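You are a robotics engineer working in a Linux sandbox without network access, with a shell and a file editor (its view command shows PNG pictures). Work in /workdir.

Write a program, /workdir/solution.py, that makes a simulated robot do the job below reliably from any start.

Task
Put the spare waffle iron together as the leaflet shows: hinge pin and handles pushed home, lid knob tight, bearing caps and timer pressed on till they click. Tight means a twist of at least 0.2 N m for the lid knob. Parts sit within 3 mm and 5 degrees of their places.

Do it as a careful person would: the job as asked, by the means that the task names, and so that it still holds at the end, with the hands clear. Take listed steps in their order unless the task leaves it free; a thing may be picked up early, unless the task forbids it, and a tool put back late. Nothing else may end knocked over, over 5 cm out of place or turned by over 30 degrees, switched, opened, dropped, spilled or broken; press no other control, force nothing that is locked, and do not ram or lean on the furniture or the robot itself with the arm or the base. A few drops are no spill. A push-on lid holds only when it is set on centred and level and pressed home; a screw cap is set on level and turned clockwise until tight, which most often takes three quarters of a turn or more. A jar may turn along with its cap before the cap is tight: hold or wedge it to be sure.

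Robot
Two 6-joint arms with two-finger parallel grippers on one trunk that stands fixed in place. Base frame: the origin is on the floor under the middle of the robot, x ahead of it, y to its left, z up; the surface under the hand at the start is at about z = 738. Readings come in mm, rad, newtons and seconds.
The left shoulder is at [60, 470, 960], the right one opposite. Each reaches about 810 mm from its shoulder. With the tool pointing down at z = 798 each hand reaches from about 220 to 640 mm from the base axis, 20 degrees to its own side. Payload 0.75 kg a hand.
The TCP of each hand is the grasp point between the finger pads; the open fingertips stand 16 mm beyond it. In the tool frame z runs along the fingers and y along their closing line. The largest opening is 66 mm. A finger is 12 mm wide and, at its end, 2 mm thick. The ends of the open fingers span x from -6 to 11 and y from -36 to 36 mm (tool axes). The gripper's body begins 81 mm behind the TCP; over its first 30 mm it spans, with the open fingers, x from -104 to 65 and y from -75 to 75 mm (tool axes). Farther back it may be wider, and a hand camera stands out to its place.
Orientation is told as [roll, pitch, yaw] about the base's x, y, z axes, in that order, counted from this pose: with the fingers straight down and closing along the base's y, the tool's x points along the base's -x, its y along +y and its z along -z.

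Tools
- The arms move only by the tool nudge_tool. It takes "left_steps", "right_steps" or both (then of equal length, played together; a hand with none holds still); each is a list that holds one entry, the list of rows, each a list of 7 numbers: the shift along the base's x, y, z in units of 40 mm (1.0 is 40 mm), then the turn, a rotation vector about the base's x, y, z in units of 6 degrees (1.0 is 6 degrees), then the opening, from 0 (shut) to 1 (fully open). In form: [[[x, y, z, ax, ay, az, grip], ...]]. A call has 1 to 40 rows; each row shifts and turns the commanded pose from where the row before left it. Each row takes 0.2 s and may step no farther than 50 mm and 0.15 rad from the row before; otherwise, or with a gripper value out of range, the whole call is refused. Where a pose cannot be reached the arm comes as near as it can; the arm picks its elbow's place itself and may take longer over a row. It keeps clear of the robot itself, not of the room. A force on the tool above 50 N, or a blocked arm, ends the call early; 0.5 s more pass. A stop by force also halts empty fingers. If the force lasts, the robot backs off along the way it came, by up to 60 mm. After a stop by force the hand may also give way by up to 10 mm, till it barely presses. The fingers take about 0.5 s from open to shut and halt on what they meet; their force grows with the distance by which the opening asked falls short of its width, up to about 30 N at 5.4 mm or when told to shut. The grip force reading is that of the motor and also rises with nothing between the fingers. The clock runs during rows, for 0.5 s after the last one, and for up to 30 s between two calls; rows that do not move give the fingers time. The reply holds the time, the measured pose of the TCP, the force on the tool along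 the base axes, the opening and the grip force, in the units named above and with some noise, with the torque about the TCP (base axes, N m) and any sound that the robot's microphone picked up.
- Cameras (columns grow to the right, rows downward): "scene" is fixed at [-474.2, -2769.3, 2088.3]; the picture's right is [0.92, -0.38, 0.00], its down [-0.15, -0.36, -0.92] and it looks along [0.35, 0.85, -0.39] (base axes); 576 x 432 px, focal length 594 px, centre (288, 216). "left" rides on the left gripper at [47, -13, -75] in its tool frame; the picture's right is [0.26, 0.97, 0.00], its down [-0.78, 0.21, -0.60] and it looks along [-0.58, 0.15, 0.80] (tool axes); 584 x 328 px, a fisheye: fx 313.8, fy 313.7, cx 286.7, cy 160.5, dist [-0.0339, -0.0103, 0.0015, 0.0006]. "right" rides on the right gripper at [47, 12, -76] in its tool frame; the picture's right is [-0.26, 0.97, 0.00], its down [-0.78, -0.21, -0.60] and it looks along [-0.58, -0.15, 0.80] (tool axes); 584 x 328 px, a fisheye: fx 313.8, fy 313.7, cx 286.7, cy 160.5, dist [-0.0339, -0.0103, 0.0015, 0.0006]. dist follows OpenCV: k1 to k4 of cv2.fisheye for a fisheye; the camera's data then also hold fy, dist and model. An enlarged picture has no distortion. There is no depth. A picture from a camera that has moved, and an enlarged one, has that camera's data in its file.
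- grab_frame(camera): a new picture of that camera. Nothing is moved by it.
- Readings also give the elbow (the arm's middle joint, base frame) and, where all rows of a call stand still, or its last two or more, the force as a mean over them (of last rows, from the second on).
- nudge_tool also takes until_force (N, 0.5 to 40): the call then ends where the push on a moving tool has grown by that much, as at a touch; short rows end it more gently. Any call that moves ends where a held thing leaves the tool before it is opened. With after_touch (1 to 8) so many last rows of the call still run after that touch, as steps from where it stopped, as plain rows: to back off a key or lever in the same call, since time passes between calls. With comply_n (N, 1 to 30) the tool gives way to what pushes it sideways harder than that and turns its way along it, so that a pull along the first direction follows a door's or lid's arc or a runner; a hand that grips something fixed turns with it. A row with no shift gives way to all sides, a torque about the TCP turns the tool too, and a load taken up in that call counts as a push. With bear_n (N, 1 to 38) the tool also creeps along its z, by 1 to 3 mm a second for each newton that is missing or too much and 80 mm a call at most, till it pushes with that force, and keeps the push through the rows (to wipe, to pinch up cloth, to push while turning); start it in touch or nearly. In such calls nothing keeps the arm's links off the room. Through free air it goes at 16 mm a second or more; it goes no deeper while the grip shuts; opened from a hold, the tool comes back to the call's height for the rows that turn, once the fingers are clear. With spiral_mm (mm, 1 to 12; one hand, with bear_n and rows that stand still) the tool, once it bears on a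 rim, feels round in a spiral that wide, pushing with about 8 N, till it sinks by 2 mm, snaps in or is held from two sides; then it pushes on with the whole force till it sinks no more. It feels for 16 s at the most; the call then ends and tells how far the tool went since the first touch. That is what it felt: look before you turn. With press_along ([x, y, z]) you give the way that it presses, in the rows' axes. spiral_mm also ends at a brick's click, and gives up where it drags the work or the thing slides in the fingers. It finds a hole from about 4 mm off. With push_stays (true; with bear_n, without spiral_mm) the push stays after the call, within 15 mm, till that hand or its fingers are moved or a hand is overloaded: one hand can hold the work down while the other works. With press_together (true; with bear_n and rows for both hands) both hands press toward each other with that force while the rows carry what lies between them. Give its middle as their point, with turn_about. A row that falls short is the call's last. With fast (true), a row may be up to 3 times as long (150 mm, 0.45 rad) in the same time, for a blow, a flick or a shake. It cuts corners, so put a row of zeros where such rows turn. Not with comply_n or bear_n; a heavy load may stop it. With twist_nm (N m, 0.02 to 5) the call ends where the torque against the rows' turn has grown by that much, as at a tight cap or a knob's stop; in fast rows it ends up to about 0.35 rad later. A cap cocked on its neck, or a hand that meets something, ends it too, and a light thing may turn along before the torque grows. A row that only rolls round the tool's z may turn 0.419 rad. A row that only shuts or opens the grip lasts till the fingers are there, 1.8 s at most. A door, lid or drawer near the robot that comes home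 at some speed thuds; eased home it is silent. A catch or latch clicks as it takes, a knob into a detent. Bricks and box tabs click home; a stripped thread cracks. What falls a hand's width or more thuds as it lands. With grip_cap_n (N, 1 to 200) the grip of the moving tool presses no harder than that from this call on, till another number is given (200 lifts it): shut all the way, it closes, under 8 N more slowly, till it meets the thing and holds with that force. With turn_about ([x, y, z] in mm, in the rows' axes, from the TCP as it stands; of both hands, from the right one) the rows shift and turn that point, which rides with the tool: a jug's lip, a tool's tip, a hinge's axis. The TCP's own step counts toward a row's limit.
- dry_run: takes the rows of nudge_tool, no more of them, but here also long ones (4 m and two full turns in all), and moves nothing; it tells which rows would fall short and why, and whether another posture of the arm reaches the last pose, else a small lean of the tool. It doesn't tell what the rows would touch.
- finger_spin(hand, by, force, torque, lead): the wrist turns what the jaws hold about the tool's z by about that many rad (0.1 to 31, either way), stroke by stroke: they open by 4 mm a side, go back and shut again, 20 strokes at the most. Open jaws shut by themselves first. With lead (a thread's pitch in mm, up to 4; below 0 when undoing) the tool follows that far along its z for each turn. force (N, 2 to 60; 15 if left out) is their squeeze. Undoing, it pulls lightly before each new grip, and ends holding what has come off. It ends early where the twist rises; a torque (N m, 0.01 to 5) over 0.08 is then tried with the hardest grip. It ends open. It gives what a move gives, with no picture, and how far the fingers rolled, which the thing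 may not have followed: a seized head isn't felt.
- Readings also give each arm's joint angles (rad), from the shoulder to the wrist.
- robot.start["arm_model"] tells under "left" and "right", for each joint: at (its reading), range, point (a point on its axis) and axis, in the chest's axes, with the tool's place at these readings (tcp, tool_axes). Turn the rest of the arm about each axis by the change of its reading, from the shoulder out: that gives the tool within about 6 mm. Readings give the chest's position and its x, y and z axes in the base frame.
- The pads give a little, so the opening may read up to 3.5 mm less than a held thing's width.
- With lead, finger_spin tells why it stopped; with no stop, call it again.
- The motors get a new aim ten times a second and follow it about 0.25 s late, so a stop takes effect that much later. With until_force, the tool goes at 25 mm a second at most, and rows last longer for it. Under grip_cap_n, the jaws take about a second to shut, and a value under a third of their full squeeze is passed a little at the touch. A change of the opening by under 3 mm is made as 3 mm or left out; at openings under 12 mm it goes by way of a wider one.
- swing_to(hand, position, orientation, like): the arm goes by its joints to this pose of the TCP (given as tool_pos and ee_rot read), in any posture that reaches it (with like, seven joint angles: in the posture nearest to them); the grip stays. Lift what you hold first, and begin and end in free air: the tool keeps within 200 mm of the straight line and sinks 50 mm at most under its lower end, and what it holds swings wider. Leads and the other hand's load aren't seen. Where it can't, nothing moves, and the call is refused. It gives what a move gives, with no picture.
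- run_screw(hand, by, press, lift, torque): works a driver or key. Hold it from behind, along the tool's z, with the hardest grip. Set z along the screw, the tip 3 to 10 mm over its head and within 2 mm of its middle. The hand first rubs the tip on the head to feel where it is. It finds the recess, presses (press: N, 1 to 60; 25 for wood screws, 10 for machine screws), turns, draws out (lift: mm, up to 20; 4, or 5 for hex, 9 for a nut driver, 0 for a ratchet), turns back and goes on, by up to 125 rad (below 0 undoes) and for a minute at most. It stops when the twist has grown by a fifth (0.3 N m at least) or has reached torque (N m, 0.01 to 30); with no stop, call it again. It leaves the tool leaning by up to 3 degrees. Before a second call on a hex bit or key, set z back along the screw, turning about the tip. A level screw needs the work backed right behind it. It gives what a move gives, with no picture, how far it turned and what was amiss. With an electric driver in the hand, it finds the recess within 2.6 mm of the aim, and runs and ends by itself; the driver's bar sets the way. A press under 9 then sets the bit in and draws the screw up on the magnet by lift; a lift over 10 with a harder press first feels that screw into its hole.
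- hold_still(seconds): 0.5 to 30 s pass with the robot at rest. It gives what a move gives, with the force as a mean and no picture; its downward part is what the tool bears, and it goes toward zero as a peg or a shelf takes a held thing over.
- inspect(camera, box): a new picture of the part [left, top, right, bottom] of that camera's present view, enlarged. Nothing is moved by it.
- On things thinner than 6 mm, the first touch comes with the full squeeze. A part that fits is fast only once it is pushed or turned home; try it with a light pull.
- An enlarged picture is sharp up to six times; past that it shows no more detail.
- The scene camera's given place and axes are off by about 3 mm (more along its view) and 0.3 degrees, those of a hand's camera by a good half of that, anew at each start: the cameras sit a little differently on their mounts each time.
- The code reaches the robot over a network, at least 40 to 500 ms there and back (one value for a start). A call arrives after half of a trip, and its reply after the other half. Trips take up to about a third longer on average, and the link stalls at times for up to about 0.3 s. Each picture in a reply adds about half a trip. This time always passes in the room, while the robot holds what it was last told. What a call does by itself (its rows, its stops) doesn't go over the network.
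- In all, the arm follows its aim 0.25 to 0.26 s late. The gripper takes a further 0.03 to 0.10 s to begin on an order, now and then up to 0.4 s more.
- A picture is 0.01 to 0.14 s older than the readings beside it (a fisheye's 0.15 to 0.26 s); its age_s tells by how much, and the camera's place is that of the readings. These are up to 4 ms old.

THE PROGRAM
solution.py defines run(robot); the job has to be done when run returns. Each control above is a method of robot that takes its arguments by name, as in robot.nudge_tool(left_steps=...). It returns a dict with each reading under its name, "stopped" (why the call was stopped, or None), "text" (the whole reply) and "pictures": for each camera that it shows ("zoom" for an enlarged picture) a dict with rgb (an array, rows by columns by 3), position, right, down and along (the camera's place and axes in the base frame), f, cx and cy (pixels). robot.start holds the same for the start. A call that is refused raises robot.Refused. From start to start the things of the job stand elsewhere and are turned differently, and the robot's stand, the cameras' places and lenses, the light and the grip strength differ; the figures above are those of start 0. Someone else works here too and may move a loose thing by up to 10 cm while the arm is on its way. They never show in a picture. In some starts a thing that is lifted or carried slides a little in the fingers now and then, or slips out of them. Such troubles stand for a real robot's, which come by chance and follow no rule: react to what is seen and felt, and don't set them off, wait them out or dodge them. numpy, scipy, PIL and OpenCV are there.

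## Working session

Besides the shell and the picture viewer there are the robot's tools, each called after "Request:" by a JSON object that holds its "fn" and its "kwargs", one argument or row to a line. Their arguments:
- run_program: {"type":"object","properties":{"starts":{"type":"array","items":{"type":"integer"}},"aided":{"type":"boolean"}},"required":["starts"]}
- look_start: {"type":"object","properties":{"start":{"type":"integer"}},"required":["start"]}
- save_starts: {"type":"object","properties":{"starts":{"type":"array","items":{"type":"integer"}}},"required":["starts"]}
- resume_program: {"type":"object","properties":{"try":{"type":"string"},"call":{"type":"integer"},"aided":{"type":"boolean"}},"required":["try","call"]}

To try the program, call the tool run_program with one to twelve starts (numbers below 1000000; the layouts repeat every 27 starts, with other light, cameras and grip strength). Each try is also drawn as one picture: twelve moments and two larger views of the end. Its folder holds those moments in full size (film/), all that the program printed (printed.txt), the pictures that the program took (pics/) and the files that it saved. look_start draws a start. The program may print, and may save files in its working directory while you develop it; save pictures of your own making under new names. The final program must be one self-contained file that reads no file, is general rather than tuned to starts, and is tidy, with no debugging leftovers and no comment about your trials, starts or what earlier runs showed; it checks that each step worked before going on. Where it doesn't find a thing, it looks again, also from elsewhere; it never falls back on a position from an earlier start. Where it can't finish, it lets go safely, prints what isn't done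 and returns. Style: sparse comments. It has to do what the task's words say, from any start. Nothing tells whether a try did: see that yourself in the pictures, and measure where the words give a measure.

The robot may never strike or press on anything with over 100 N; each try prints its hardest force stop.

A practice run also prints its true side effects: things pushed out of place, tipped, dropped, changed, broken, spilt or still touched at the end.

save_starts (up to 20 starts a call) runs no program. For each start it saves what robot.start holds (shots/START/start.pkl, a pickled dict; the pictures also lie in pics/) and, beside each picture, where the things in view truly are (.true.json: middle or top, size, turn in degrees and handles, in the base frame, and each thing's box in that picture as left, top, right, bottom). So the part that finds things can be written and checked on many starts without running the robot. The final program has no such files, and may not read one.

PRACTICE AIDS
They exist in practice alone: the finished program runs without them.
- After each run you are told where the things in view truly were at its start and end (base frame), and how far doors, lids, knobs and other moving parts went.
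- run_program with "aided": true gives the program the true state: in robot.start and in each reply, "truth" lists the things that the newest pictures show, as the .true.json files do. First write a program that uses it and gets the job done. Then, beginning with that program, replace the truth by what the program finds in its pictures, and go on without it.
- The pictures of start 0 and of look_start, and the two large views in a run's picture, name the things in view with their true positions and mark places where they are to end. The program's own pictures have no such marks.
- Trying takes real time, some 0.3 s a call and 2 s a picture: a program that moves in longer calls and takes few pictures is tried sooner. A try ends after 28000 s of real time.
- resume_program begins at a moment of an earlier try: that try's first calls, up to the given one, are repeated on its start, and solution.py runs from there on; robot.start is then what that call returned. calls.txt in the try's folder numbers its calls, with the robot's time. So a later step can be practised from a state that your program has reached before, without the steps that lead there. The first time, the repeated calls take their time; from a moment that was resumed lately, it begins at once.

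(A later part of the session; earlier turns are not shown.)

```bash
cd /workdir && cat src/f_arm.py src/g_find.py
```

```text
# ---------------------------------------------------------------- the arms

DRAG, DRAG_BY_LOAD = vec(0.1, 0.27, 0.1, 0.14, 0.15, 0.14) * DEG, vec(0, 0.06, 0.06, 0, 0, 0) * DEG
GIVE = vec(0.88, 0.23, 0.23, 0.85, 0.9, 3.0) * DEG
SAG = vec(0, 0.65, 0.6, 0, 0, 0)
Q_MID = vec(0.5, 0.3, 1.5, 0, 1.2, 0)
DRIFT = spread(0.45, 0.45, 0.45, 0.08, 0.08, 0.08)
FINGER = np.array([(-1.6, 0, 16), (8.5, 0, 16), (8.5, 1.3, 16), (-1.6, 1.3, 16), (18, 5, -34), (18, 25, -34),
                   (-29, 7, -60), (-29, 25, -60), (18, 7, -60), (18, 25, -60)])
KNUCKLE = np.array([(21 + 11 * np.cos(a), y, 11 * np.sin(a) - 46) for a in np.arange(12) * np.pi / 6 for y in (5, 26)]
                   + [(x, y, -66) for x in (-28, 24) for y in (6, 30)])


def corners(x, y, z):
    return np.array([(a, b, c) for a in x for b in y for c in z], float)


def crust(points, step):
    """Points all over the convex hull of some corners."""
    found = []
    for a, b, c in points[ConvexHull(points).simplices]:
        n = int(1.5 * np.linalg.norm([b - a, c - a, c - b], axis=1).max() / step) + 1
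        i, j = np.nonzero(np.add.outer(np.arange(n + 1), np.arange(n + 1)) <= n)
        found.append(a + np.outer(i / n, b - a) + np.outer(j / n, c - a))
    return thinned(np.vstack(found), step)


JAW = [FINGER, KNUCKLE, corners((-26, 22), (5, 40), (-95, -64))]
PALM = [corners((-30, 25), pm(63), (-102, -74)), corners(pm(28), pm(32), (-220, -100)),
        corners((-112, -58), pm(22), (-137, -92)), corners((-60, -28), pm(20), (-137, -105)),
        corners((25, 66), pm(26), (-102, -64))]
JAW_POINTS = np.vstack([crust(FINGER, 3.0)[crust(FINGER, 3.0)[:, 2] > -15]] + [crust(P, 9.0) for P in JAW])
PALM_POINTS = np.vstack([crust(P, 18.0) for P in PALM])
JAW_SOLIDS, PALM_SOLIDS = [hull(P) for P in JAW], [hull(P) for P in PALM]


def hand_points(width):
    jaw = JAW_POINTS + EY * width / 2
    return np.vstack([jaw, jaw * (1, -1, 1), PALM_POINTS])


def hand_shape(width):
    s = Shape(1)
    for body in PALM_SOLIDS:
        s.solid(body)
    for body in JAW_SOLIDS:
        for k in BOTH:
            s.solid(Convex(body.n * (1, k, 1), body.d + body.n[:, 1] * width / 2))
    return s


def finger_edges(width):
    s = Shape(1.5)
    for k in BOTH:
        back, front, outer, heel, brow = [(x, k * (y + width / 2), z) for x, y, z in (
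            (-1.62, -0.13, 16), (8.45, -0.13, 16), (8.45, 1.14, 16), (-23.5, 5.94, -45), (15.65, 18.96, -22))]
        s.line(front, back, (0, -k, 0), EZ, weight=3)
        s.line(back, heel, (0, -k, 0), (-1, 0, 0.15))
        s.line(outer, brow, (0, k, 0.4), (1, 0, 0.25))
    return s.done()


def read_pose(reply, hand):
    roll, pitch, yaw = reply[hand + "_ee_rot"]
    return pose(reply[hand + "_tool_pos"], rz(yaw) @ ry(pitch) @ rx(roll) @ DOWN)


class Arm:
    """One arm: where its tool truly is, and the rows that bring it somewhere in spite of play and sag."""

    def __init__(self, hand, start, belief):
        self.hand, self.belief = hand, belief
        self.errors = np.zeros(36)
        deviation = np.r_[vec(1.5, 0.6, 0.6, 3.5, 2.5, 4) * DEG, np.full(6, 0.25 * DEG),
                          vec(0, 0.03, 0.08, 0.3, 0.3, 0) * DEG, 5, 5, 5, np.full(3, 0.35 * DEG),
                          0.8, 0.8, 0.8, np.full(3, 0.1 * DEG), np.sqrt(np.diag(DRIFT))]
        belief.add(self, np.diag(deviation ** 2))
        self.held = self.hold = self.touching = self.eased = self.watched = self.q = None
        self.borne, self.borne_at = 0.0, np.zeros(3)
        self.grip, self.bias, self.side, self.pushing = 1.0, np.zeros(6), np.zeros(6), np.zeros(3)
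        self.note(start)
        self.lose_track()
        self.given_mount = inv(read_pose(start, hand)) @ Camera(start["pictures"][hand]).T
        self.lens = Camera(start["pictures"][hand])
        self.eye = Body(belief, self, self.given_mount, spread(1.8, 1.8, 1.8, 0.17, 0.17, 0.17))
        self.fingers = Body(belief, self, np.eye(4), np.zeros((6, 6)))

    def note(self, reply):
        q = np.delete(np.array(reply[self.hand + "_joint angles"], float), 2)
        finer = joints_for(self.hand, read_pose(reply, self.hand))
        if finer is not None and np.abs(finer - q).max() < 0.004:
            q = finer
        if self.q is not None:
            far, turned = gap(forward(self.hand, q), forward(self.hand, self.q))
            kept = np.exp(-far / 200 - turned / 1.5)
            self.errors[30:] *= kept
            self.belief.fade(slice(self.at.stop - 6, self.at.stop), kept, (1 - kept ** 2) * DRIFT)
        self.q = self.last = q
        self.width = reply[self.hand + "_gripper_width"]
        self.force = np.array(reply.get(self.hand + "_mean force", reply[self.hand + "_contact_force"]))

    def has_hold(self):
        return self.width > self.hold.width - 6

    def load(self, q):
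        return weight_torques(self.hand, q) + torques(self.hand, q, -EZ * self.borne, self.borne_at)

    def _offsets(self, q):
        e = self.errors
        return e[:6] + e[6:12] * (q - Q_MID) + e[12:18] * self.load(q)

    def _ends(self):
        S = pose(shoulder(self.hand))
        return S @ screw(self.errors[18:24]) @ inv(S), screw(self.errors[24:30] + self.errors[30:])

    def pose(self, q=None):
        q = self.q if q is None else q
        base, tool = self._ends()
        return base @ forward(self.hand, q + self._offsets(q)) @ tool

    def joints(self, T, margin=0.05):
        """The readings at which the tool truly is at T, or None."""
        base, tool = self._ends()
        q = joints_for(self.hand, inv(base) @ T @ inv(tool))
        if q is None:
            return None
        q = q - self._offsets(q - self.errors[:6])
        inside = np.all(q > Q_LOW + margin) and np.all(q < Q_HIGH - margin)
        return q if inside and q[2] > 0.3 + margin and q[4] > 0.15 + margin else None

    def slopes(self):
        axes, points, T = arm_axes(self.hand, self.q + self._offsets(self.q))
        J = np.vstack([(np.cross(axes, T[:3, 3] - points) @ T[:3, :3]).T, (axes @ T[:3, :3]).T])
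        G = np.zeros((6, len(self.belief.P)))
        G[:, self.at] = np.hstack([J, J * (self.q - Q_MID), J * self.load(self.q),
                                   adjoint(inv(T) @ pose(shoulder(self.hand))), np.eye(6), np.eye(6)])
        return G

    def shift(self, dx):
        self.errors = self.errors + dx

    def sag(self, q):
        return GIVE * (self.load(q) - (1 - SAG) * weight_torques(self.hand, q))

    def drag(self, q):
        """How far friction lets each joint trail its aim."""
        return DRAG + DRAG_BY_LOAD * np.abs(self.load(q))

    def softness(self, way):
        """How far the tool gives along a direction, in mm for each newton."""
        return 1000 * GIVE @ torques(self.hand, self.q, way) ** 2

    def rows(self, path, push=None):
        """Rows for a list of joint readings; push is a force that the tool is to exert at the end."""
        rows, self.eased = [], None
        for k, q in enumerate(path):
            drag = self.drag(q)
            self.side = np.clip(self.side + (q - self.last) / (0.04 * DEG + 0.1 * drag), -1, 1)
            self.aim = q - self.sag(q) - self.bias + self.side * drag
            if push is not None:
                self.aim = self.aim + GIVE * torques(self.hand, q, push[k])
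            rows += self.rows_to(forward(self.hand, self.aim))
            self.last = q
        return rows

    def rows_to(self, T):
        shift = T[:3, 3] - self.command[:3, 3]
        turn = rotvec(T[:3, :3] @ self.command[:3, :3].T)
        n = int(max(np.linalg.norm(shift) / 48, np.linalg.norm(turn) / 0.145)) + 1
        self.command = T
        return [[*map(float, shift / 40 / n), *map(float, turn / (6 * DEG) / n), self.grip]] * n

    def still(self, count):
        return [[0.0] * 6 + [self.grip]] * count

    def learn(self):
        """After a move through free air: correct the sag by where the joints came to rest."""
        off, drag = self.q - self.aim - self.sag(self.q) - self.bias, self.drag(self.q)
        sliding = np.abs(self.side) > 0.9
        beyond = off - np.clip(off, -drag, drag)
        self.bias += np.where(sliding, 0.5 * (off + self.side * drag + beyond), beyond)
        self.side = np.clip(-(self.q - self.aim - self.sag(self.q) - self.bias) / drag, -1, 1)

    def lose_track(self):
        """After a stop or a seeking move the robot's own aim lies about where the arm is."""
        self.side[:] = 0
        self.aim = self.q - self.sag(self.q) - self.bias
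        self.command, self.in_step = forward(self.hand, self.aim), False

    def limbs(self, q=None):
        elbow, wrist, _ = arm_points(self.hand, self.q if q is None else q)
        return np.vstack([np.linspace(shoulder(self.hand), elbow, 6)[2:], np.linspace(elbow, wrist, 9)[1:]])

    def mask(self, view):
        covered = np.zeros(view.free.shape, np.uint8)
        back = inv(self.eye.local)
        for k in BOTH:
            for piece in (FINGER, KNUCKLE):
                P = apply(back, (piece + EY * self.width / 2) * (1, k, 1))
                P = P[P[:, 2] > 1]
                rim = P[ConvexHull(P[:, :2] / P[:, 2:]).vertices]
                rim = np.concatenate([np.linspace(rim[i - 1], rim[i], 8) for i in range(len(rim))])
                cv2.fillPoly(covered, [np.clip(view.cam.pixels(rim), -9000, 9000).round().astype(np.int32)], 1)
        grow = 2 * int(1.5 + view.cam.f[0] / 300) + 1
        view.free = (cv2.dilate(covered, np.ones((grow, grow))) == 0) & (view.rgb.max(2) > 0)


# ---------------------------------------------------------------- finding parts on the table

RED, BLUE, DARK, GREEN, PLAIN = range(5)
UPRIGHT = np.eye(4)


def colours(view):
    """How much each pixel is red, blue, dark, green, or none of these."""
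    if not hasattr(view, "colours"):
        rgb = cv2.GaussianBlur(view.rgb.astype(np.float32), (0, 0), 1.0)
        light = rgb.mean(2)
        r, g, b = np.moveaxis(rgb + 8, 2, 0)
        bright = np.percentile(light[view.free], 85) if view.free.any() else 200
        red, blue, green = (np.clip(v, 0, 1) for v in (
            ((r - g) / r - 0.25) / 0.12, ((b - r) / b - 0.25) / 0.15, ((g - r) / g - 0.12) / 0.1 * (g > b)))
        vivid = np.maximum(red, blue)
        dark = np.clip((0.68 - light / bright) / 0.15, 0, 1) * (1 - vivid)
        view.colours = np.array([red, blue, dark, green, (1 - vivid) * (1 - dark)], np.float32)
    return view.colours


def paint(kind, P):
    """The colour of points on a part, or -1 where it tells nothing."""
    x, y, z = P.T
    if kind is FRAME:
        return np.where((abs(x - 140) < 20) & (abs(y + 72) < 18), RED, DARK)
    if kind is LID:
        return np.where(z > 44, DARK, -1)
    if kind is PIN:
        return np.where(y < -17, RED, np.where(y > -5, PLAIN, -1))
    if kind is TIMER:
        top = np.where((abs(x) < 16) & (abs(y - 6.5) < 6), GREEN, np.where(np.hypot(x, y + 9.4) < 3.5, RED, -1))
        return np.where(z > 18, np.where((abs(x) > 8) & (y < -4), PLAIN, top), PLAIN)
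    return np.full(len(P), {BLOCK: BLUE, HANDLE: RED, CAP: DARK, KNOB: DARK, EARED: DARK, BOSSED: DARK}.get(kind, -1))


def some(rows, most):
    return rows[np.random.RandomState(0).permutation(len(rows))[:most]]


def tint(view, kind, C):
    """How well the colours in a view agree with a part at C; None if they tell nothing."""
    P = some(kind.skin, 1500)
    uv = view.cam.pixels(apply(C, P))
    shown = view.inside(uv) & ~kind.shape.hides(P, inv(C)[:3, 3], -1.5)
    colour, (u, v) = paint(kind, P)[shown], uv[shown].round().astype(int).T
    agree = [min(1.0, colours(view)[c, v, u][colour == c].mean() * (3 if c == GREEN else 1))
             for c in np.unique(colour) if c >= 0 and (colour == c).sum() > 3]
    return np.mean(agree) if agree else None


class Stencil:
    """What a part that rests in a given way shows from above: rows of x, y, level, direction or colour, weight."""

    def __init__(self, kind, rest):
        s, above = kind.shape, apply(inv(rest), (0, 0, 5000))
        X, seen, outline = s.facing(above)
        P, D = apply(rest, X), s.D @ rest[:3, :3].T
        keep = seen & (np.abs(D[:, 2]) < 0.3) & ~s.hides(X, above)
        keep &= (np.maximum(s.A @ rest[2, :3], s.B @ rest[2, :3]) > 0.5) & (P[:, 2] > 3)
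        level = lambda z: np.round(z / 6) * 6
        edges = np.c_[P[:, :2], level(P[:, 2]), np.arctan2(D[:, 1], D[:, 0]), 1.0 + outline]
        self.edges = some(edges[keep], 110)
        self.edges[:, 4] /= self.edges[:, 4].sum()
        P, colour = apply(rest, kind.skin), paint(kind, kind.skin)
        keep = (colour >= 0) & ~s.hides(kind.skin, above, -0.8)
        groups = [some(np.c_[P[:, :2], level(P[:, 2]), colour][keep & (colour == c)], 16) for c in set(colour[keep])]
        self.spots = np.vstack([np.zeros((0, 5))] + [np.c_[g, np.full(len(g), 0.6 / len(g) / len(groups))]
                                                     for g in groups])
        self.reach = np.linalg.norm(self.edges[:, :2], axis=1).max()


class Sweep:
    """Slides a stencil over a view that is laid out on the table, within a rectangle of it."""

    def __init__(self, view, C, stencil, low, high, free):
        self.view, self.C, self.stencil, self.free = view, C, stencil, free
        self.cell = np.clip(stencil.reach / 28, 1.5, 4.0)
        self.pad = int(stencil.reach / self.cell) + 6
        self.count = np.maximum(((high - low) / self.cell).astype(int), 1)
        self.origin = low - self.pad * self.cell
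        self.grid = np.moveaxis(np.indices(self.count + 2 * self.pad), 0, -1) * self.cell + self.origin
        scale = view.cam.f[0] / np.linalg.norm(apply(C, (*(low + high) / 2, 0)))
        self.blur = 2 if scale * self.cell < 2.8 else 4 if scale * self.cell < 5.5 else 7
        self.levels, self.layers = {}, {}

    def layer(self, z, direction=None, colour=None):
        if z not in self.levels:
            P = apply(self.C, np.dstack([self.grid, np.full(self.grid.shape[:2], z)]))
            uv = self.view.cam.pixels(P)
            ok = self.view.inside(uv) & (P[..., 2] > 30)
            u, v = np.moveaxis(np.where(ok[..., None], uv + 0.5, 0).astype(int), -1, 0)
            self.levels[z] = u, v, (ok & self.free[v, u]).astype(np.float32), np.gradient(uv, axis=(0, 1))
        u, v, ok, (along_x, along_y) = self.levels[z]
        key = z, direction, colour
        if key not in self.layers:
            if colour is None:
                t = along_x * np.cos(direction * np.pi / 16) + along_y * np.sin(direction * np.pi / 16)
                k = np.round(np.arctan2(t[..., 0], -t[..., 1]) / np.pi * BINS).astype(int) % BINS
                self.layers[key] = self.view.edge_maps(self.blur)[k, v, u] * ok
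            else:
                self.layers[key] = (colours(self.view)[colour, v, u] - 0.5) * ok
        return self.layers[key], ok

    def scores(self, yaw, first, count):
        total, shown = np.zeros((2, *count), np.float32)
        R = rz(yaw)[:2, :2] / self.cell
        for rows in (self.stencil.edges, self.stencil.spots):
            places = np.round(rows[:, :2] @ R.T).astype(int) + self.pad + first
            for (i, j), (z, what, weight) in zip(places.tolist(), rows[:, 2:].tolist()):
                if rows is self.stencil.edges:
                    layer, ok = self.layer(z, direction=round((what + yaw) / np.pi * 16) % 16)
                    shown += weight * ok[i:i + count[0], j:j + count[1]]
                else:
                    layer, ok = self.layer(z, colour=int(what))
                total += weight * layer[i:i + count[0], j:j + count[1]]
        return total / np.maximum(shown, 0.75) - (shown < 0.45)

    def places(self, turns, most):
        """The likeliest places, each as its score and a few poses."""
        step = self.cell / self.stencil.reach
        yaws = np.arange(0, 2 * np.pi / turns, max(2 * step, 6 * DEG)) if turns else np.zeros(1)
        stack = np.array([self.scores(yaw, 0, self.count) for yaw in yaws])
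        best, found = stack.max(0), []
        while len(found) < most and best.max() > 0.12:
            at = np.array(np.unravel_index(best.argmax(), best.shape))
            by_yaw, poses = stack[(slice(None), *(slice(max(a - 2, 0), a + 3) for a in at))].max((1, 2)), []
            for _ in range(2 if turns else 1):
                coarse = yaws[by_yaw.argmax()]
                by_yaw[np.abs(wrap(yaws - coarse, 2 * np.pi / max(turns, 1))) < 0.5] = -9
                fine = coarse + (np.arange(-3, 4) * 1.5 * DEG if turns else np.zeros(1))
                near = np.array([self.scores(yaw, at - 3, (7, 7)) for yaw in fine])
                k, i, j = np.unravel_index(near.argmax(), near.shape)
                poses.append((near.max(), flat(*self.grid[tuple(at + self.pad - 3 + (i, j))], 0, fine[k])))
            top = max(score for score, _ in poses)
            found.append((top, [T for score, T in poses if score > 0.7 * top]))
            best[np.linalg.norm(np.moveaxis(np.indices(best.shape), 0, -1) - at, axis=2) * self.cell < 28] = -9
        return found
```

```bash
cd /workdir && cat src/h_world.py
```

```text
# ---------------------------------------------------------------- moving and looking

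class Trouble(Exception):
    """A step that did not work."""


class Part(Body):
    def __init__(self, belief, kind, parent, local, cov):
        super().__init__(belief, parent, local, cov, kind.shape)
        self.kind, self.fitted, self.trust, self.sense = kind, False, 1, 0.0

    def centre(self):
        return apply(self.pose(), self.shape.middle)

    def rides_on(self, body):
        return self.parent is body or (isinstance(self.parent, Part) and self.parent.rides_on(body))


def alike(kind, T):
    """All poses in which a part looks as at T."""
    turns = kind.turns or 24
    return [T @ flat(0, 0, 0, 2 * np.pi * k / turns) for k in range(turns)]


def seen_from(T, cov):
    """A covariance given at the pose T of a body's axes, in the body's own axes."""
    return adjoint(T) @ cov @ adjoint(T).T


def lying(local, shift, turn):
    return seen_from(pose(R=local[:3, :3].T), spread(shift, shift, 0.15, 0.05, 0.05, turn))


class Room:
    """What one arm and its load have to keep clear of."""

    def __init__(self, world, arm, partner=True, without=None):
        self.arm, self.floor, self.partner = arm, world.table.local[2, 3], partner
        other = world.other(arm)
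        things = [apply(p.pose(), p.kind.skin) for p in world.parts if not p.rides_on(arm) and p is not without]
        self.things = cKDTree(np.vstack([world.leaflet] + things), balanced_tree=False)
        self.other_hand = cKDTree(apply(other.pose(), hand_points(other.width)))
        self.other_limbs = cKDTree(other.limbs())

    def from_partner(self, q, P=None):
        P, limbs = apply(self.arm.pose(q), hand_points(66))[::3] if P is None else P, self.arm.limbs(q)
        return min(nearest(self.other_hand, P, 65).min() - 25, nearest(self.other_limbs, P, 110).min() - 70,
                   nearest(self.other_hand, limbs, 110).min() - 70, nearest(self.other_limbs, limbs, 150).min() - 110)

    def clearance(self, q, width, load=None):
        """How far the arm at q stays from everything, up to 40 mm; load is points in the tool's axes."""
        P = hand_points(width)
        slack = np.clip(-0.12 * (P[:, 2] + 15), 0, 9)
        if load is not None:
            P, slack = np.vstack([P, load]), np.r_[slack, np.zeros(len(load))]
        P = apply(self.arm.pose(q), P)
        return min(self.from_partner(q, P[::3]) if self.partner else 40, (nearest(self.things, P, 50) - slack).min(),
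                   nearest(self.things, self.arm.limbs(q), 90).min() - 50, (P[:, 2] - slack).min() - self.floor, 40)


def nearest(tree, points, most):
    return tree.query(points, distance_upper_bound=most)[0]


class Rig:
    """The robot with what it knows of the table."""

    def __init__(self, robot):
        self.robot, self.belief = robot, Belief()
        self.left, self.right = self.arms = [Arm(hand, robot.start, self.belief) for hand in SIDE]
        self.table = Body(self.belief, None, flat(0, 0, 740), spread(0, 0, 7, 0, 0, 0))
        self.probe = Part(self.belief, KNOB, self.table, np.eye(4), np.zeros((6, 6)))
        self.parts, self.lost, self.leaflet, self.clicks, self.pops = [], [], np.zeros((1, 3)), 0, 0

    def other(self, arm):
        return self.right if arm is self.left else self.left

    def note(self, reply):
        for arm in self.arms:
            arm.note(reply)
        self.reply = reply
        heard = str(reply.get("heard"))
        self.clicks += heard.count("snap") + heard.count("click")
        self.pops += heard.count("pop")
        return reply

    def send(self, plans, **how):
        """Plays rows for one or both arms; False if they were cut short."""
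        count = max(len(rows) for rows in plans.values())
        for first in range(0, count, 40):
            steps = {arm.hand + "_steps": [(rows + arm.still(count - len(rows)))[first:first + 40]]
                     for arm, rows in plans.items()}
            reply = self.note(self.robot.nudge_tool(**steps, **how))
            short = bool(reply["stopped"]) or any("out of reach" in key for key in reply)
            if short or "bear_n" in how or "comply_n" in how:
                for arm in plans:
                    arm.lose_track()
            if short:
                return False
        return True

    def get_in_step(self, arm):
        """Rows count from the robot's own aim; a swing on the spot makes that known again."""
        if not arm.in_step:
            T = arm.command
            try:
                self.note(self.robot.swing_to(
                    hand=arm.hand, position=T[:3, 3].tolist(), like=np.insert(arm.q, 2, 0).tolist(),
                    orientation=Rotation.from_matrix(T[:3, :3] @ DOWN).as_euler("xyz").tolist()))
                arm.in_step = True
            except self.robot.Refused:
                pass

    def set_grip(self, arm, width):
        arm.grip = float(np.clip(width / 66, 0, 1))
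        self.send({arm: arm.still(4)})

    def line(self, arm, A, B, step):
        far, turned = gap(A, B)
        n = int(max(far / step, turned * 300 / step)) + 1
        path = [arm.joints(blend(A, B, (k + 1) / n), 0.0) for k in range(n)]
        return None if any(q is None for q in path) else path

    def glide(self, arm, T, step=12.0, **how):
        """A straight move of the tool."""
        path = self.line(arm, arm.pose(), T, step)
        if path is None:
            raise Trouble(f"the {arm.hand} hand does not reach")
        self.get_in_step(arm)
        free = self.send({arm: arm.rows(path) + arm.still(2)}, **how)
        if free and arm.touching is None:
            arm.learn()
        return free

    def play(self, arm, poses, push=(0, 0, 0)):
        """Goes through some poses, a row for each, with a steady push."""
        path = [arm.joints(T, 0.0) for T in poses]
        if any(q is None for q in path):
            raise Trouble(f"the {arm.hand} hand does not reach")
        self.get_in_step(arm)
        arm.pushing = vec(*push)
        self.send({arm: arm.rows(path, [arm.pushing] * len(path)) + arm.still(1)})

    def settle(self, arm, goal, within=0.8, tries=4):
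        """Repeats small moves till the tool is at the pose that goal() gives."""
        for _ in range(tries):
            far, turned = gap(arm.pose(), goal())
            if far < within and turned < within * DEG:
                break
            self.glide(arm, goal(), 6.0)

    def load_of(self, arm):
        carried = [apply(inv(arm.pose()) @ p.pose(), p.kind.coarse) for p in self.parts if p.rides_on(arm)]
        return thinned(np.vstack(carried), 12.0) if carried else None

    def raised(self, arm, T, height):
        """A pose above T, drawn in towards the shoulder as far as it has to be."""
        inward = unit((shoulder(arm.hand) - T[:3, 3]) * (1, 1, 0))
        return next((B for B in (shifted(T, height * EZ + inward * d) for d in range(0, 200, 20))
                     if arm.joints(B) is not None), None)

    def climb(self, arm, q, aside, height, step):
        """Legs that lead from q a step aside and then straight up; None if they are out of reach."""
        legs, A = [], arm.pose(q)
        for shift, up in ((aside, min(height, 25) * any(aside)), (0 * aside, height)):
            if any(shift) or up:
                B = self.raised(arm, shifted(A, shift), up)
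                legs.append(None if B is None else self.line(arm, A, B, step))
                if legs[-1] is None:
                    return None
                A = B
        return legs

    def route(self, arm, q, room):
        """Legs of a way to q: up, across by the joints and down, with a step aside where that is needed."""
        load, step = self.load_of(arm), 34.0 if arm.held is None else 24.0
        width, dice, heights = max(arm.width, 66 * arm.grip), self.belief.dice, (0, 50, 110, 180, 260)
        ends = [(arm.pose(e)[:3, 3], min(room.clearance(e, width, load), 18) - 2) for e in (arm.q, q)]
        ways = [(0 * EZ, a, 0 * EZ, b) for a, b in sorted(((a, b) for a in heights for b in heights), key=sum)]
        ways += [(vec(*dice.randn(2), 0) * (50 + k / 2), dice.choice(heights), vec(*dice.randn(2), 0) * 70 * (k % 3 == 2),
                  dice.choice(heights)) for k in range(240)]
        best = -99, None
        for aside, up, beside, down in ways:
            rise, fall = self.climb(arm, arm.q, aside, up, 0.7 * step), self.climb(arm, q, beside, down, 0.7 * step)
            if rise is None or fall is None:
                continue
            a, fall = rise[-1][-1] if rise else arm.q, sum(fall, [q])[::-1]
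            n = int(max(np.abs(fall[0] - a) * (650, 650, 500, 300, 300, 270)) / step) + 1
            legs = rise + [list(np.linspace(a, fall[0], n + 1)[1:]), fall[1:]]
            worst, path = 0, sum(legs, [])
            for p in path[2::4] + path[::4] + path[1::2]:
                need = min([18] + [c + 0.12 * np.linalg.norm(arm.pose(p)[:3, 3] - at) for at, c in ends])
                worst = min(worst, room.clearance(p, width, load) - need)
                if worst < best[0]:
                    break
            if worst > best[0]:
                best = worst, legs
            if worst > -2 * any(aside) - 0.01:
                break
        return best[1] if best[0] > -7 else None

    def travel(self, arm, T):
        q = arm.joints(T)
        legs = None if q is None else self.route(arm, q, Room(self, arm))
        if legs is None:
            raise Trouble(f"no free way for the {arm.hand} hand")
        self.get_in_step(arm)
        arm.watched = None
        rows = sum((arm.rows(leg) + arm.still(2) for leg in legs if leg), [])
        if not self.send({arm: rows}):
            raise Trouble(f"the {arm.hand} hand was stopped on its way")
        arm.learn()

    def rest(self, arm):
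        T = pose((280, 480 * SIDE[arm.hand], 1030), DOWN)
        if arm.touching is None and gap(arm.pose(), T)[0] > 40:
            self.travel(arm, T)

    def viewpoints(self, arm, target, distance, steepness, pixel=(290, 115)):
        """Reachable tool poses that show the target from the given steepness, the handiest first."""
        ray = arm.eye.local[:3, :3] @ arm.lens.T[:3, :3].T @ arm.lens.rays(pixel)
        side = unit(np.cross(ray, EX))
        M = np.array([ray, side, np.cross(ray, side)])
        outward, found = np.arctan2(*(target - shoulder(arm.hand))[1::-1]), []
        for elevation in steepness:
            for bearing in outward + np.arange(-90, 91, 15) * DEG:
                for roll in (0, -0.5, 0.5):
                    R = rz(bearing) @ ry(elevation * DEG) @ rx(roll) @ M
                    T = pose(target - R @ (ray * distance + arm.eye.local[:3, 3]), R)
                    q = arm.joints(T, 0.12)
                    if q is not None:
                        found.append((abs(q[3]) + 0.5 * abs(q[5]) + 0.015 * abs(elevation - steepness[0]), T))
        return [T for _, T in sorted(found, key=lambda f: f[0])]

    def go_to_any(self, arm, poses):
        room = Room(self, arm)
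        for T in poses:
            if room.clearance(arm.joints(T), 66, self.load_of(arm)) > 25:
                try:
                    self.travel(arm, T)
                    return True
                except Trouble:
                    pass
        return False

    def picture(self, arm, at=None, size=None):
        """A view of the hand's camera; if a point is given, enlarged to so many mm around it."""
        limit, half = vec(*arm.lens.rgb.shape[1::-1]), np.inf
        if at is not None:
            P = apply(inv(arm.eye.pose()), at)
            half = max(size / 2 * arm.lens.f[0] / np.linalg.norm(P), 45)
        if half > 0.7 * limit[1]:
            pic = self.robot.grab_frame(camera=arm.hand)["pictures"][arm.hand]
        else:
            half = min(half, limit[1] / 2)
            middle = np.clip(arm.lens.pixels(P), half, limit - half)
            box = np.r_[middle - half, middle + half].astype(int).tolist()
            pic = self.robot.inspect(camera=arm.hand, box=box)["pictures"]["zoom"]
        view = View(pic)
        view.arm = arm
        arm.mask(view)
        return view

    def pictures(self, arms, at, size):
        """Views of a point by those hands that have it before their cameras."""
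        for arm in arms:
            P = apply(inv(arm.eye.pose()), at)
            off = np.abs(arm.lens.pixels(P) - arm.lens.c) - 0.3 * size * arm.lens.f[0] / np.linalg.norm(P)
            if np.all(off < arm.lens.c) and np.linalg.norm(P) < 700:
                yield self.picture(arm, at, size)

    def in_the_way(self, view, part):
        back, other = inv(view.arm.eye.pose()), self.other(view.arm)
        sight = unit(apply(back, part.centre()))
        near = [(p.shape, back @ p.pose()) for p in self.parts if p is not part and np.linalg.norm(
            np.cross(sight, apply(back, p.centre()))) < p.shape.size + part.shape.size]
        return near + [(hand_shape(other.width), back @ other.pose())]

    def expect(self, view, part):
        C, _, S = self.belief.relative(view.arm.eye, part)
        return Fit(view, part.shape, C, S, self.in_the_way(view, part))

    def measure(self, view, part, least=0.42):
        """Fits a part to a view and takes that in; None if the view does not show enough of it."""
        fit = self.expect(view, part)
        if fit.trace().weight.sum() < 14:
            return None
        fit = fit.best(self.belief.dice)
        good = bool(fit.shown > 12 and fit.match > least and fit.strain < 35)
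        if good:
            self.belief.take(view.arm.eye, part, fit)
        self.record(view, part, fit, good)
        return good

    def record(self, view, part, fit, good):
        pass

    def search(self, view, parts, loosen):
        """Measures parts; if none of them fits, again with the leeway that loosen gives."""
        results = [self.measure(view, p) for p in parts]
        if any(results) or all(r is None for r in results):
            return any(results)
        kept = self.belief.P.copy()
        for much in (3, 8):
            loosen(much)
            if any([self.measure(view, p, 0.5) for p in parts]):
                return True
        self.belief.P = kept
        return False

    def measure_all(self, view, but=None, within=420):
        eye = view.arm.eye.pose()[:3, 3]
        parts = [p for p in self.parts if p is not but and np.linalg.norm(p.centre() - eye) < within]
        return {p: self.measure(view, p) for p in sorted(parts, key=lambda p: -p.shape.size)}

    def unsettle(self, much=1.0):
        """A touch may have shifted the work, and its parts within their play."""
        play = {FRAME: spread(1, 1, 0.02, 0.01, 0.01, 0.4) * much ** 2, HOUSING: spread(0.5, 0.1, 0.1, 0.2, 0.03, 0.03),
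                LID: seen_from(pose((-116, 0, 10)), spread(0.3, 0.3, 0.1, 0.1, 0.05, 0.5))}
        for part in self.parts:
            if part.fitted:
                part.loosen(play.get(part.kind, spread(0.2, 0.2, 0.1, 0.2, 0.2, 0.3)))

    def measure_work(self, view, but=None):
        """Measures what is built so far, beginning with the parts that show most."""
        shown = {p: self.expect(view, p).trace(2000).weight.sum() for p in self.parts if p.fitted and p is not but}
        built = sorted((p for p in shown if shown[p] >= 14), key=lambda p: -shown[p])
        seen = self.search(view, built[:2], self.unsettle)
        return any([self.measure(view, p) for p in built[2:]]) or seen

    def lose(self, part):
        self.parts.remove(part)
        self.lost.append(part)
        part.fitted = False
        raise Trouble(f"the {part.kind.name} is not where it was")

    def calibrate_mount(self, arm):
        for width in (40, 66):
            self.set_grip(arm, width)
            view = self.picture(arm, arm.pose()[:3, 3], 95)
            view.free = view.rgb.max(2) > 0
            C, _, S = self.belief.relative(arm.eye, arm.fingers)
            fit = Fit(view, finger_edges(arm.width), C, S).best(self.belief.dice)
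            if fit.match > 0.45:
                self.belief.take(arm.eye, arm.fingers, fit)
            self.record(view, arm.fingers, fit, fit.match > 0.45)
```

```bash
cd /workdir && cat src/i_survey.py; cat src/j_hands.py
```

```text
# ---------------------------------------------------------------- looking over the table

LARGE = (FRAME, EARED, BOSSED, LID, HOUSING, PAN)
SMALL = (BLOCK, HANDLE, PIN, TIMER, CAP, KNOB)
PAIRS = (BLOCK, HANDLE, CAP)
LOOKS = {"right": ((400, -560), (690, -620), (640, -360), (590, -150), (380, -260), (380, -80)),
         "left": ((400, 260), (680, 380), (630, 140), (560, -80), (380, -20))}
STENCILS = {}


def mouth_shape():
    s = Shape(1.0)
    s.prism(rectangle(pm(8), pm(6.1, 10))[::-1], (-35.6, 20), "x", caps=(CREASE, None), sides=False)
    return s.done()


MOUTH = mouth_shape()


class Finder(Rig):
    def of_kind(self, kind):
        return [p for p in self.parts if p.kind is kind]

    def missing(self):
        return [k for k in LARGE + SMALL if len(self.of_kind(k)) < 1 + (k in PAIRS)]

    def unexplained(self, view):
        """The pixels that show no known thing."""
        back, other = inv(view.arm.eye.pose()), self.other(view.arm)
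        covered = np.zeros(view.free.shape, np.uint8)
        clouds = [(apply(p.pose(), p.kind.coarse), 7) for p in self.parts] + [
            (self.leaflet, 11), (apply(other.pose(), hand_points(66)), 15), (other.limbs(), 45)]
        for P, radius in clouds:
            P = apply(back, P)
            P = P[P[:, 2] > 20]
            sizes = radius * view.cam.f[0] / np.linalg.norm(P, axis=1)
            for uv, size in zip(view.cam.pixels(P).round().astype(int).tolist(), sizes.round().astype(int).tolist()):
                cv2.circle(covered, uv, size, 1, -1)
        return covered == 0

    def candidates(self, view, kind, free):
        if kind not in STENCILS:
            STENCILS[kind] = Stencil(kind, UPRIGHT)
        eye = inv(self.table.pose()) @ view.arm.eye.pose()
        low, high = np.maximum(eye[:2, 3] - 430, (210, -860)), np.minimum(eye[:2, 3] + 430, (880, 620))
        sweep = Sweep(view, inv(eye), STENCILS[kind], low, high, free)
        return sweep.places(kind.turns, 2 if kind in LARGE else 3)

    def trial(self, view, kind, local, leeway):
        """Fits a kind of part near a place in the view; returns how likely it is there, and the fit."""
        probe = self.probe
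        probe.kind, probe.shape = kind, kind.shape
        probe.put(self.table, local, lying(local, 60, 30))
        wide = self.expect(view, probe)
        sight, up = unit(kind.shape.middle - inv(wide.C0)[:3, 3]), local[2, :3]
        pinned = np.zeros((6, 6))
        pinned[:3, :3] = (np.eye(3) - np.outer(sight, sight)) / leeway ** 2
        pinned[3:, 3:] = np.outer(up, up) * (kind.shape.size / leeway) ** 2
        S = np.linalg.inv(np.linalg.inv(wide.S) + pinned)
        wide.C = Fit(view, kind.shape, wide.C0, (S + S.T) / 2, wide.others).best(self.belief.dice).C
        fit = wide.refine()
        if fit.shown < (60 if kind in LARGE else 10) or fit.strain > 30:
            return 0.0, fit
        fit.tint = tint(view, kind, fit.C)
        return fit.worth() - (0 if fit.tint is None else 0.6 * max(0.0, 0.7 - fit.tint)), fit

    def adopt(self, view, kind, local, fit):
        part = next((p for p in self.lost if p.kind is kind), None)
        if part is None:
            part = Part(self.belief, kind, self.table, local, lying(local, 60, 30))
        else:
            self.lost.remove(part)
            part.put(self.table, local, lying(local, 60, 30))
        self.belief.take(view.arm.eye, part, fit)
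        part.trust, part.sense = 1, 0.0
        self.parts.append(part)
        self.record(view, part, fit, True)
        self.check_ends(view, part)
        if kind is FRAME and len(self.leaflet) == 1:
            self.leaflet = apply(part.pose(), crust(corners(pm(260), (135, 345), (0, 275)), 12.0))

    def crowded(self, kind, local):
        P = apply(self.table.pose() @ local, kind.coarse)
        return any((nearest(cKDTree(apply(p.pose(), p.kind.coarse)[:, :2]), P[:, :2], 6) < 6).mean() > 0.2
                   for p in self.parts if p.parent is self.table)

    def find_large(self, view):
        while True:
            free = self.unexplained(view)
            trials = [(*self.trial(view, kind, T, 5.0), kind, T) for kind in self.missing() if kind in LARGE
                      for score, poses in self.candidates(view, kind, free) if score > 0.2 for T in poses]
            self.noted(view, trials)
            worth, fit, kind, T = max(trials, key=lambda t: t[0], default=(0,) * 4)
            if worth < 0.52:
                return
            self.adopt(view, kind, T, fit)

    def find_small(self, view):
        """Each place that may show a small part is enlarged, and all kinds that come into question are tried on it."""
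        free, arm = self.unexplained(view), view.arm
        hints = [(score, kind, T) for kind in self.missing() if kind in SMALL
                 for score, poses in self.candidates(view, kind, free) if score > 0.45 for T in poses]
        for _, _, at in sorted(hints, key=lambda h: -h[0]):
            here = [h for h in hints if gap(h[2], at)[0] < 25]
            hints = [h for h in hints if gap(h[2], at)[0] >= 25]
            here = [(kind, T) for _, kind, T in here if kind in self.missing() and not self.crowded(kind, T)]
            if here:
                close = self.picture(arm, apply(self.table.pose() @ at, (0, 0, 15)), 130)
                trials = [(*self.trial(close, kind, T, 3.0), kind, T) for kind, T in here]
                self.noted(close, trials)
                worth, fit, kind, T = max(trials, key=lambda t: t[0])
                if worth > 0.52:
                    self.adopt(close, kind, T, fit)

    def noted(self, view, trials):
        pass

    def check_ends(self, view, part):
        """A handle is open at one end only; True if it turns out to lie the other way round."""
        if part.kind is not HANDLE:
            return False
        fit, flip = self.expect(view, part), flat(0, 0, 0, np.pi)
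        for k, C in ((1, fit.C), (-1, fit.C @ flip)):
            sight = inv(C)[:3, 3] - (-37, 0, 10)
            pixels = -unit(sight)[0] * 12 * view.cam.f[0] / np.linalg.norm(sight)
            t = Trace(view, MOUTH, C, fit.others)
            if pixels > 6 and len(t.uv) > 35:
                t.search(4)
                shown = t.pull(C, 1.0 + pixels / 30)[1].mean()
                part.sense += k * (shown - 0.4) * min(pixels / 15, 1.5)
                self.noted_end(view, part, k, pixels, shown)
        if part.sense < 0:
            part.sense = -part.sense
            part.put(part.parent, part.local @ flip, spread(1.5, 1.5, 0.5, 0.5, 0.5, 1.5))
            return True
        return False

    def noted_end(self, *a):
        pass

    def scan(self, arm):
        """Checks the known parts in a hand's view, and looks for the missing ones."""
        view = self.picture(arm)
        for part, seen in self.measure_all(view, within=640).items():
            part.trust = min(3, part.trust + (seen is True) - (seen is False and self.in_plain_view(view, part)))
            if part.trust <= 0 and not part.fitted:
                self.parts.remove(part)
                self.lost.append(part)
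        self.find_large(view)
        self.find_small(view)

    def in_plain_view(self, view, part):
        fit = self.expect(view, part)
        facing = part.shape.facing(inv(fit.C)[:3, 3])[1].sum()
        return len(fit.trace(9999).uv) > 0.5 * facing and np.linalg.norm(fit.C[:3, 3]) < 540

    def survey(self, every_look):
        """Looks over the table till all parts are found, each round from other places."""
        for turn in range(3):
            for arm in self.arms[::-1]:
                for spot in LOOKS[arm.hand]:
                    if self.missing() or every_look and turn == 0:
                        at = apply(self.table.pose(), (*spot + self.belief.dice.randn(2) * 45 * turn, 0))
                        if self.go_to_any(arm, self.viewpoints(arm, at, 450 - 40 * turn, (70, 60, 50), (290, 130))):
                            self.scan(arm)
                self.rest(arm)
        if self.missing():
            raise Trouble("not found: " + ", ".join(kind.name for kind in self.missing()))


# ---------------------------------------------------------------- taking hold and putting down

PAD, TIP = vec(3, 0, 9), vec(3.4, 0, 16)
STRENGTH = 11.5


class Grip:
    """A pose of the tool in a part's axes; slant: the part turns so far as the fingers shut."""

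    def __init__(self, point, closing, approach, width, cost, play=8.0, slant=0.0, sway=1.0):
        R = np.array([np.cross(closing, approach), closing, approach]).T
        self.shut = pose(point - R @ PAD, R)
        self.T = pose(point - rz(slant) @ R @ PAD, rz(slant) @ R)
        self.width, self.cost, self.slant, self.sway = width, cost, slant, sway
        self.opening, self.gap = min(66.0, width + 2 * play), 0.0 if play else 3.0


def grips_at(point, closing, width, cost=0.0, lean=50, **how):
    closing = unit(closing)
    return [Grip(vec(*point), k * closing, rot(closing * a) @ -EZ, width, cost, **how)
            for a in np.arange(-lean, min(lean + 1, 180), 10) * DEG for k in BOTH]


def pokes_at(point, way):
    """Poses in which the shut fingers meet an upright face with the corner of their tips."""
    found = []
    for lean in (20, 30, 40, 50):
        for k in BOTH:
            closing, approach = k * np.cross(way, EZ), np.sin(lean * DEG) * way - np.cos(lean * DEG) * EZ
            R = np.array([np.cross(closing, approach), closing, approach]).T
            corner = TIP + 5 * np.sign(R[:, 0] @ way) * EX
            found.append(Grip(point + R @ (PAD - corner), closing, approach, 0, abs(lean - 40) / 40, play=0))
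    return found


def presses_on(point, closing, opening):
    """Poses in which the tips of the parted fingers stand on a level face."""
    return [Grip(vec(*point) + g.T[:3, :3] @ (PAD - TIP), g.T[:3, 1], g.T[:3, 2], opening, 2 * (1 + g.T[2, 2]), play=0)
            for g in grips_at(point, closing, opening, lean=20)]


def around(step):
    return [vec(np.cos(a), np.sin(a), 0) for a in np.arange(0, 360, step) * DEG]


def every_grip(kind):
    if kind is PAN:
        return [g for k in BOTH for g in
                grips_at((0, k * 88.5, 24), EY, 3) + grips_at((k * 99, 0, 11.5), EX, 2, 0.3)
                + grips_at((k * 99, 25, 11.5), EX, 2, 0.6) + grips_at((k * 99, -25, 11.5), EX, 2, 0.6)]
    if kind is HOUSING:
        return [g for u in around(15) if u[0] > 0.6 and abs(u[1]) > 0.3
                for g in grips_at(92.2 * u + 15 * EZ, u, 5.5, 0.5 * abs(u[1]), 20, sway=4)]
    if kind is EARED:
        return [g for u in around(10) if abs(u[0]) > 0.3 for g in grips_at(84 * u + 26 * EZ, u, 6, play=6, sway=1.5)]
    if kind is BOSSED:
        return [g for u in around(15)[:12] for g in grips_at((0, 0, 26), u, 22, play=10)]
    if kind is LID:
        return grips_at((48, 0, 43), EY, 22.6, lean=30)
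    if kind is BLOCK:
        return grips_at((0, 0, 27), EY, 38, lean=180) + grips_at((0, 0, 23), EX, 24, 0.25, 180)
    if kind is CAP:
        return grips_at((0, 0, 22), EY, 49, lean=180, play=7) + grips_at((0, 0, 33), EX, 31, 0.8, 180)
    if kind is PIN:
        return grips_at((0, -32, 11), EX, 20, lean=180)
    if kind is KNOB:
        return [g for u in around(30)[:6] for g in grips_at((0, 0, 14), u, 30, lean=180)]
    if kind is TIMER:
        return grips_at((0, 0, 13), EY, 36, lean=180) + grips_at((0, 0, 13), EX, 48, 0.3, 180, play=7)
    return grips_at((10, 0, 11), EY, 24, lean=180)


def spin_grips():
    """Grips on the knob that put its axis on that of the wrist."""
    return [Grip(12.5 * EZ + 2.6 * np.cross(u, -EZ), u, -EZ, 30, 0) for u in around(30)]


def askew_grips(kind):
    """Rough grips on a long part that is too far off to be met squarely."""
    if kind not in (HANDLE, PIN):
        return []
    point, closing, width = ((0, 0, 11), EY, 24) if kind is HANDLE else ((0, -30, 11), EX, 20)
    return [g for slant in (-48, -35, -20, 20, 35, 48)
            for g in grips_at(point, closing, width, 0.5 + abs(slant) / 40, play=21, slant=slant * DEG, sway=4)]


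class Hands(Finder):
    def effort(self, arm, q, weight):
        return weight_torques(arm.hand, q)[1] + torques(arm.hand, q, -EZ * weight)[1]

    def stance(self, arm, T, weight=0.0):
        """How awkward a pose of the tool is; infinite if it is out of reach."""
        q = arm.joints(T) if T[2, 2] < -0.1 else None
        if q is None:
            return np.inf
        return (0.7 * np.arccos(max(-1.0, min(1.0, -T[2, 2]))) + 0.2 * abs(q[3]) + 0.08 * abs(q[5])
                + 1.5 * max(0, 0.95 - q[2]) + 2 * max(0, 0.55 - q[4])
                + 2 * max(0, self.effort(arm, q, weight) - STRENGTH))

    def worst_stance(self, arm, poses):
        """The worst stance on a way; infinite also if the wrist would have to turn past its stop."""
        worst = max(self.stance(arm, T) for T in poses)
        if worst < np.inf and np.any(np.abs(np.diff([arm.joints(T)[5] for T in poses])) > 2.5):
            return np.inf
        return worst

    def choose(self, arms, part, grips, places, way=45 * EZ):
        """The handiest (cost, arm, grip, place) to bring a part to one of the (cost, pose) places, or None."""
        rooms, best = {}, (np.inf,)

        def free(arm, grip, at, without=None):
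            if (arm, without) not in rooms:
                rooms[arm, without] = Room(self, arm, False, without)
            return rooms[arm, without].clearance(arm.joints(at), grip.opening) > 1.0

        picks = []
        for arm in arms:
            for grip in grips:
                T = part.pose() @ grip.T
                cost = grip.cost + self.stance(arm, T)
                if cost < np.inf and arm.joints(T @ pose(-55 * EZ)) is not None:
                    picks.append((cost, arm, grip))
        for first, arm, grip in sorted(picks, key=lambda p: p[0]):
            if first >= best[0] or not free(arm, grip, part.pose() @ grip.T):
                continue
            ends = []
            for extra, place in places:
                if first + extra < best[0]:
                    T = place @ grip.shut
                    cost = first + extra + max(self.stance(arm, B, part.kind.weight) for B in (T, shifted(T, way)))
                    ends.append((cost, place))
            for cost, place in sorted(ends, key=lambda e: e[0])[:6]:
                if cost < best[0] and free(arm, grip, place @ grip.shut, part):
                    best = cost, arm, grip, place
        return best if len(best) > 1 else None

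    def handiest(self, arms, part, grips, poses=()):
        """The best (arm, grip) for a part that is to pass through the given poses."""
        rooms = {arm: Room(self, arm, partner=False) for arm in arms}
        rated = [(g.cost + self.worst_stance(arm, [T @ g.T for T in (part.pose(), *poses)]), arm, g)
                 for arm in arms for g in grips]
        for cost, arm, grip in sorted(rated, key=lambda r: r[0]):
            T = part.pose() @ grip.T
            if cost < np.inf and arm.joints(T @ pose(-55 * EZ)) is not None:
                if rooms[arm].clearance(arm.joints(T @ pose(-grip.gap * EZ)), grip.opening) > 0.5:
                    return arm, grip
        raise Trouble(f"no hand gets at the {part.kind.name}")

    def make_way(self, arm, T):
        """Brings the tool to T, with the other arm out of the way if need be."""
        try:
            if Room(self, arm).from_partner(arm.joints(T)) < 18:
                raise Trouble("the other hand is there")
            self.travel(arm, T)
        except Trouble:
            self.rest(self.other(arm))
            self.travel(arm, T)

    def sight(self, arm, part):
        """Measures a part that lies before the hand, and what is around it; returns how far it has moved."""
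        view, was = self.picture(arm), part.pose()
        if part.fitted:
            self.unsettle()
            self.measure_work(view)
        else:
            loosen = lambda much: part.loosen(lying(part.local, 2.5 * much, 2.5 * much))
            loosen(1)
            if not self.search(view, [part], loosen):
                self.lose(part)
            self.measure_all(view, part)
        return gap(was, part.pose())[0]

    def reach_for(self, arm, part, grip):
        at = lambda back: part.pose() @ grip.T @ pose(-back * EZ)
        self.make_way(arm, at(55))
        if self.sight(arm, part) > 18:
            raise Trouble(f"the {part.kind.name} has moved")
        arm.grip = grip.opening / 66
        self.glide(arm, at(30), 6)
        self.settle(arm, lambda: at(26), 1.5, 3)
        self.glide(arm, at(5), 6)
        arm.touching = part
        self.advance(arm, lambda: at(0), at(0)[:3, 2], 4.0, near=1.0)

    def grasp(self, arm, part, grip):
        self.set_grip(arm, 0)
        if not -5 < arm.width - grip.width < 4:
            self.draw_back(arm, grip.opening)
            raise Trouble(f"the fingers missed the {part.kind.name}")
        off = inv(part.pose() @ grip.T @ pose(PAD)) @ arm.pose() @ pose(PAD)
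        off = pose(off[:3, 3] * (1, 0, 1), ry(rotvec(off[:3, :3])[1]))
        part.put(arm, pose(PAD) @ inv(grip.shut @ pose(PAD) @ off), np.zeros((6, 6)))
        arm.held, arm.hold = part, grip
        self.doubt_hold(arm, grip.sway)

    def doubt_hold(self, arm, much):
        part = arm.held
        part.loosen(seen_from(inv(part.local) @ pose(PAD), spread(0.8, 0.25, 0.8, 0.8, 1.5, 0.6) * much ** 2))

    def lift(self, arm, height=30):
        """Lifts what the hand holds; if it is too far off for the shoulder, slides it nearer first."""
        part = arm.held
        inward = unit((shoulder(arm.hand) - arm.pose()[:3, 3]) * (1, 1, 0))
        for _ in range(8):
            if self.effort(arm, arm.q, part.kind.weight) < STRENGTH:
                break
            self.glide(arm, shifted(arm.pose(), 15 * inward), 5)
        arm.borne, arm.borne_at, arm.touching = part.kind.weight, apply(part.local, part.kind.centre), None
        self.glide(arm, self.raised(arm, arm.pose(), height), 6)

    def measure_held(self, view, arm):
        if not arm.has_hold():
            part, arm.held, arm.borne = arm.held, None, 0.0
            part.put(self.table, inv(self.table.pose()) @ part.pose(), np.zeros((6, 6)))
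            self.lose(part)
        return self.search(view, [arm.held], lambda much: self.doubt_hold(arm, much))

    def take(self, arm, part, grip):
        self.reach_for(arm, part, grip)
        self.grasp(arm, part, grip)
        self.lift(arm)
        self.doubt_hold(arm, grip.sway)
        self.measure_held(self.picture(arm), arm)

    def advance(self, arm, goal, way, most, firm=0.0, near=0.5, step=4.0):
        """Moves along way till goal() is near and holds against firm newtons, or pushing with most is in vain.

        Returns how far off the goal still is.
        """
        off = lambda: goal()[:3, 3] - arm.pose()[:3, 3]
        force, was, trim, clicks, soft = 0.0, 0.0, np.zeros(3), self.clicks, arm.softness(way)
        for _ in range(45):
            before = off() @ way
            if before < near and (was >= firm or before < -4):
                break
            lead = np.clip(before + 0.3, 0.5, 2.0 if force > 1.5 else step)
            path = self.line(arm, arm.pose(), shifted(goal(), (lead - before) * way + trim), 2.0)
            if path is None:
                break
            path += [path[-1]] * int(abs(force - was) / 3)
            push = np.outer(np.linspace(was, force, len(path) + 1)[1:], way)
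            if not self.send({arm: arm.rows(path, push) + arm.still(1)}):
                self.get_in_step(arm)
                was = 0.0
                break
            was, gain = force, before - off() @ way
            self.advanced(arm, goal, way, force)
            aside = off() - (off() @ way) * way
            trim = 0.85 * trim + 0.6 * unit(aside) * max(0, np.linalg.norm(aside) - 0.4)
            trim *= min(1, 2.5 / (np.linalg.norm(trim) + 1e-9))
            stalled = gain < 0.35 * lead
            if self.clicks > clicks or stalled and force >= most:
                break
            if stalled or off() @ way < near:
                force = min(most, force + min(2.0, 2.5 / soft) + 0.35 * force)
            else:
                force = max(0, force - max(0, gain - lead) / soft)
        arm.pushing, arm.eased = was * way, arm.joints(shifted(goal(), -(off() @ way) * way), 0.0)
        return off() @ way

    def advanced(self, arm, goal, way, force):
        pass

    def relax(self, *arms):
        """Stops pushing, and stays where the tool is."""
        count = 1 + int(max(np.linalg.norm(arm.pushing) for arm in arms) / 4)
        fading, plans = np.linspace(1, 0, count + 1)[1:], {}
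        for arm in arms:
            arm.side[1:3] = 0
            arm.last = arm.q if arm.eased is None else (arm.q + arm.eased) / 2
            plans[arm] = arm.rows([arm.last] * count, np.outer(fading, arm.pushing)) + arm.still(1)
            arm.pushing = np.zeros(3)
        self.send(plans)

    def let_go(self, arm, base, local, cov):
        part = arm.held
        arm.borne = 0.0
        self.relax(arm)
        part.put(base, local, cov)
        arm.held = None
        self.draw_back(arm, arm.hold.opening)

    def draw_back(self, arm, opening):
        self.set_grip(arm, opening)
        self.glide(arm, arm.pose() @ pose(-30 * EZ), 5)
        arm.touching, arm.grip = None, 1.0
        self.glide(arm, arm.pose() @ pose(-25 * EZ), 8)

    def set_down(self, arm, local):
        """Puts the held part on the table and measures where it lies."""
        part = arm.held
        at = lambda up: shifted(self.table.pose() @ local, up * EZ) @ inv(part.local)
        self.make_way(arm, at(30))
        self.doubt_hold(arm, 1.5)
        self.measure_held(self.picture(arm), arm)
        self.glide(arm, at(8), 6)
        arm.touching = self.table
        self.advance(arm, lambda: at(0), -EZ, 6.0, 2.0)
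        lies = inv(self.table.pose()) @ part.pose() @ inv(local)
        local = flat(*lies[:2, 3], 0, yaw_of(lies)) @ local
        local[:2, 3] = part.pose()[:2, 3]
        self.let_go(arm, self.table, local, lying(local, 2.0, 2.0))
        self.sight(arm, part)
```

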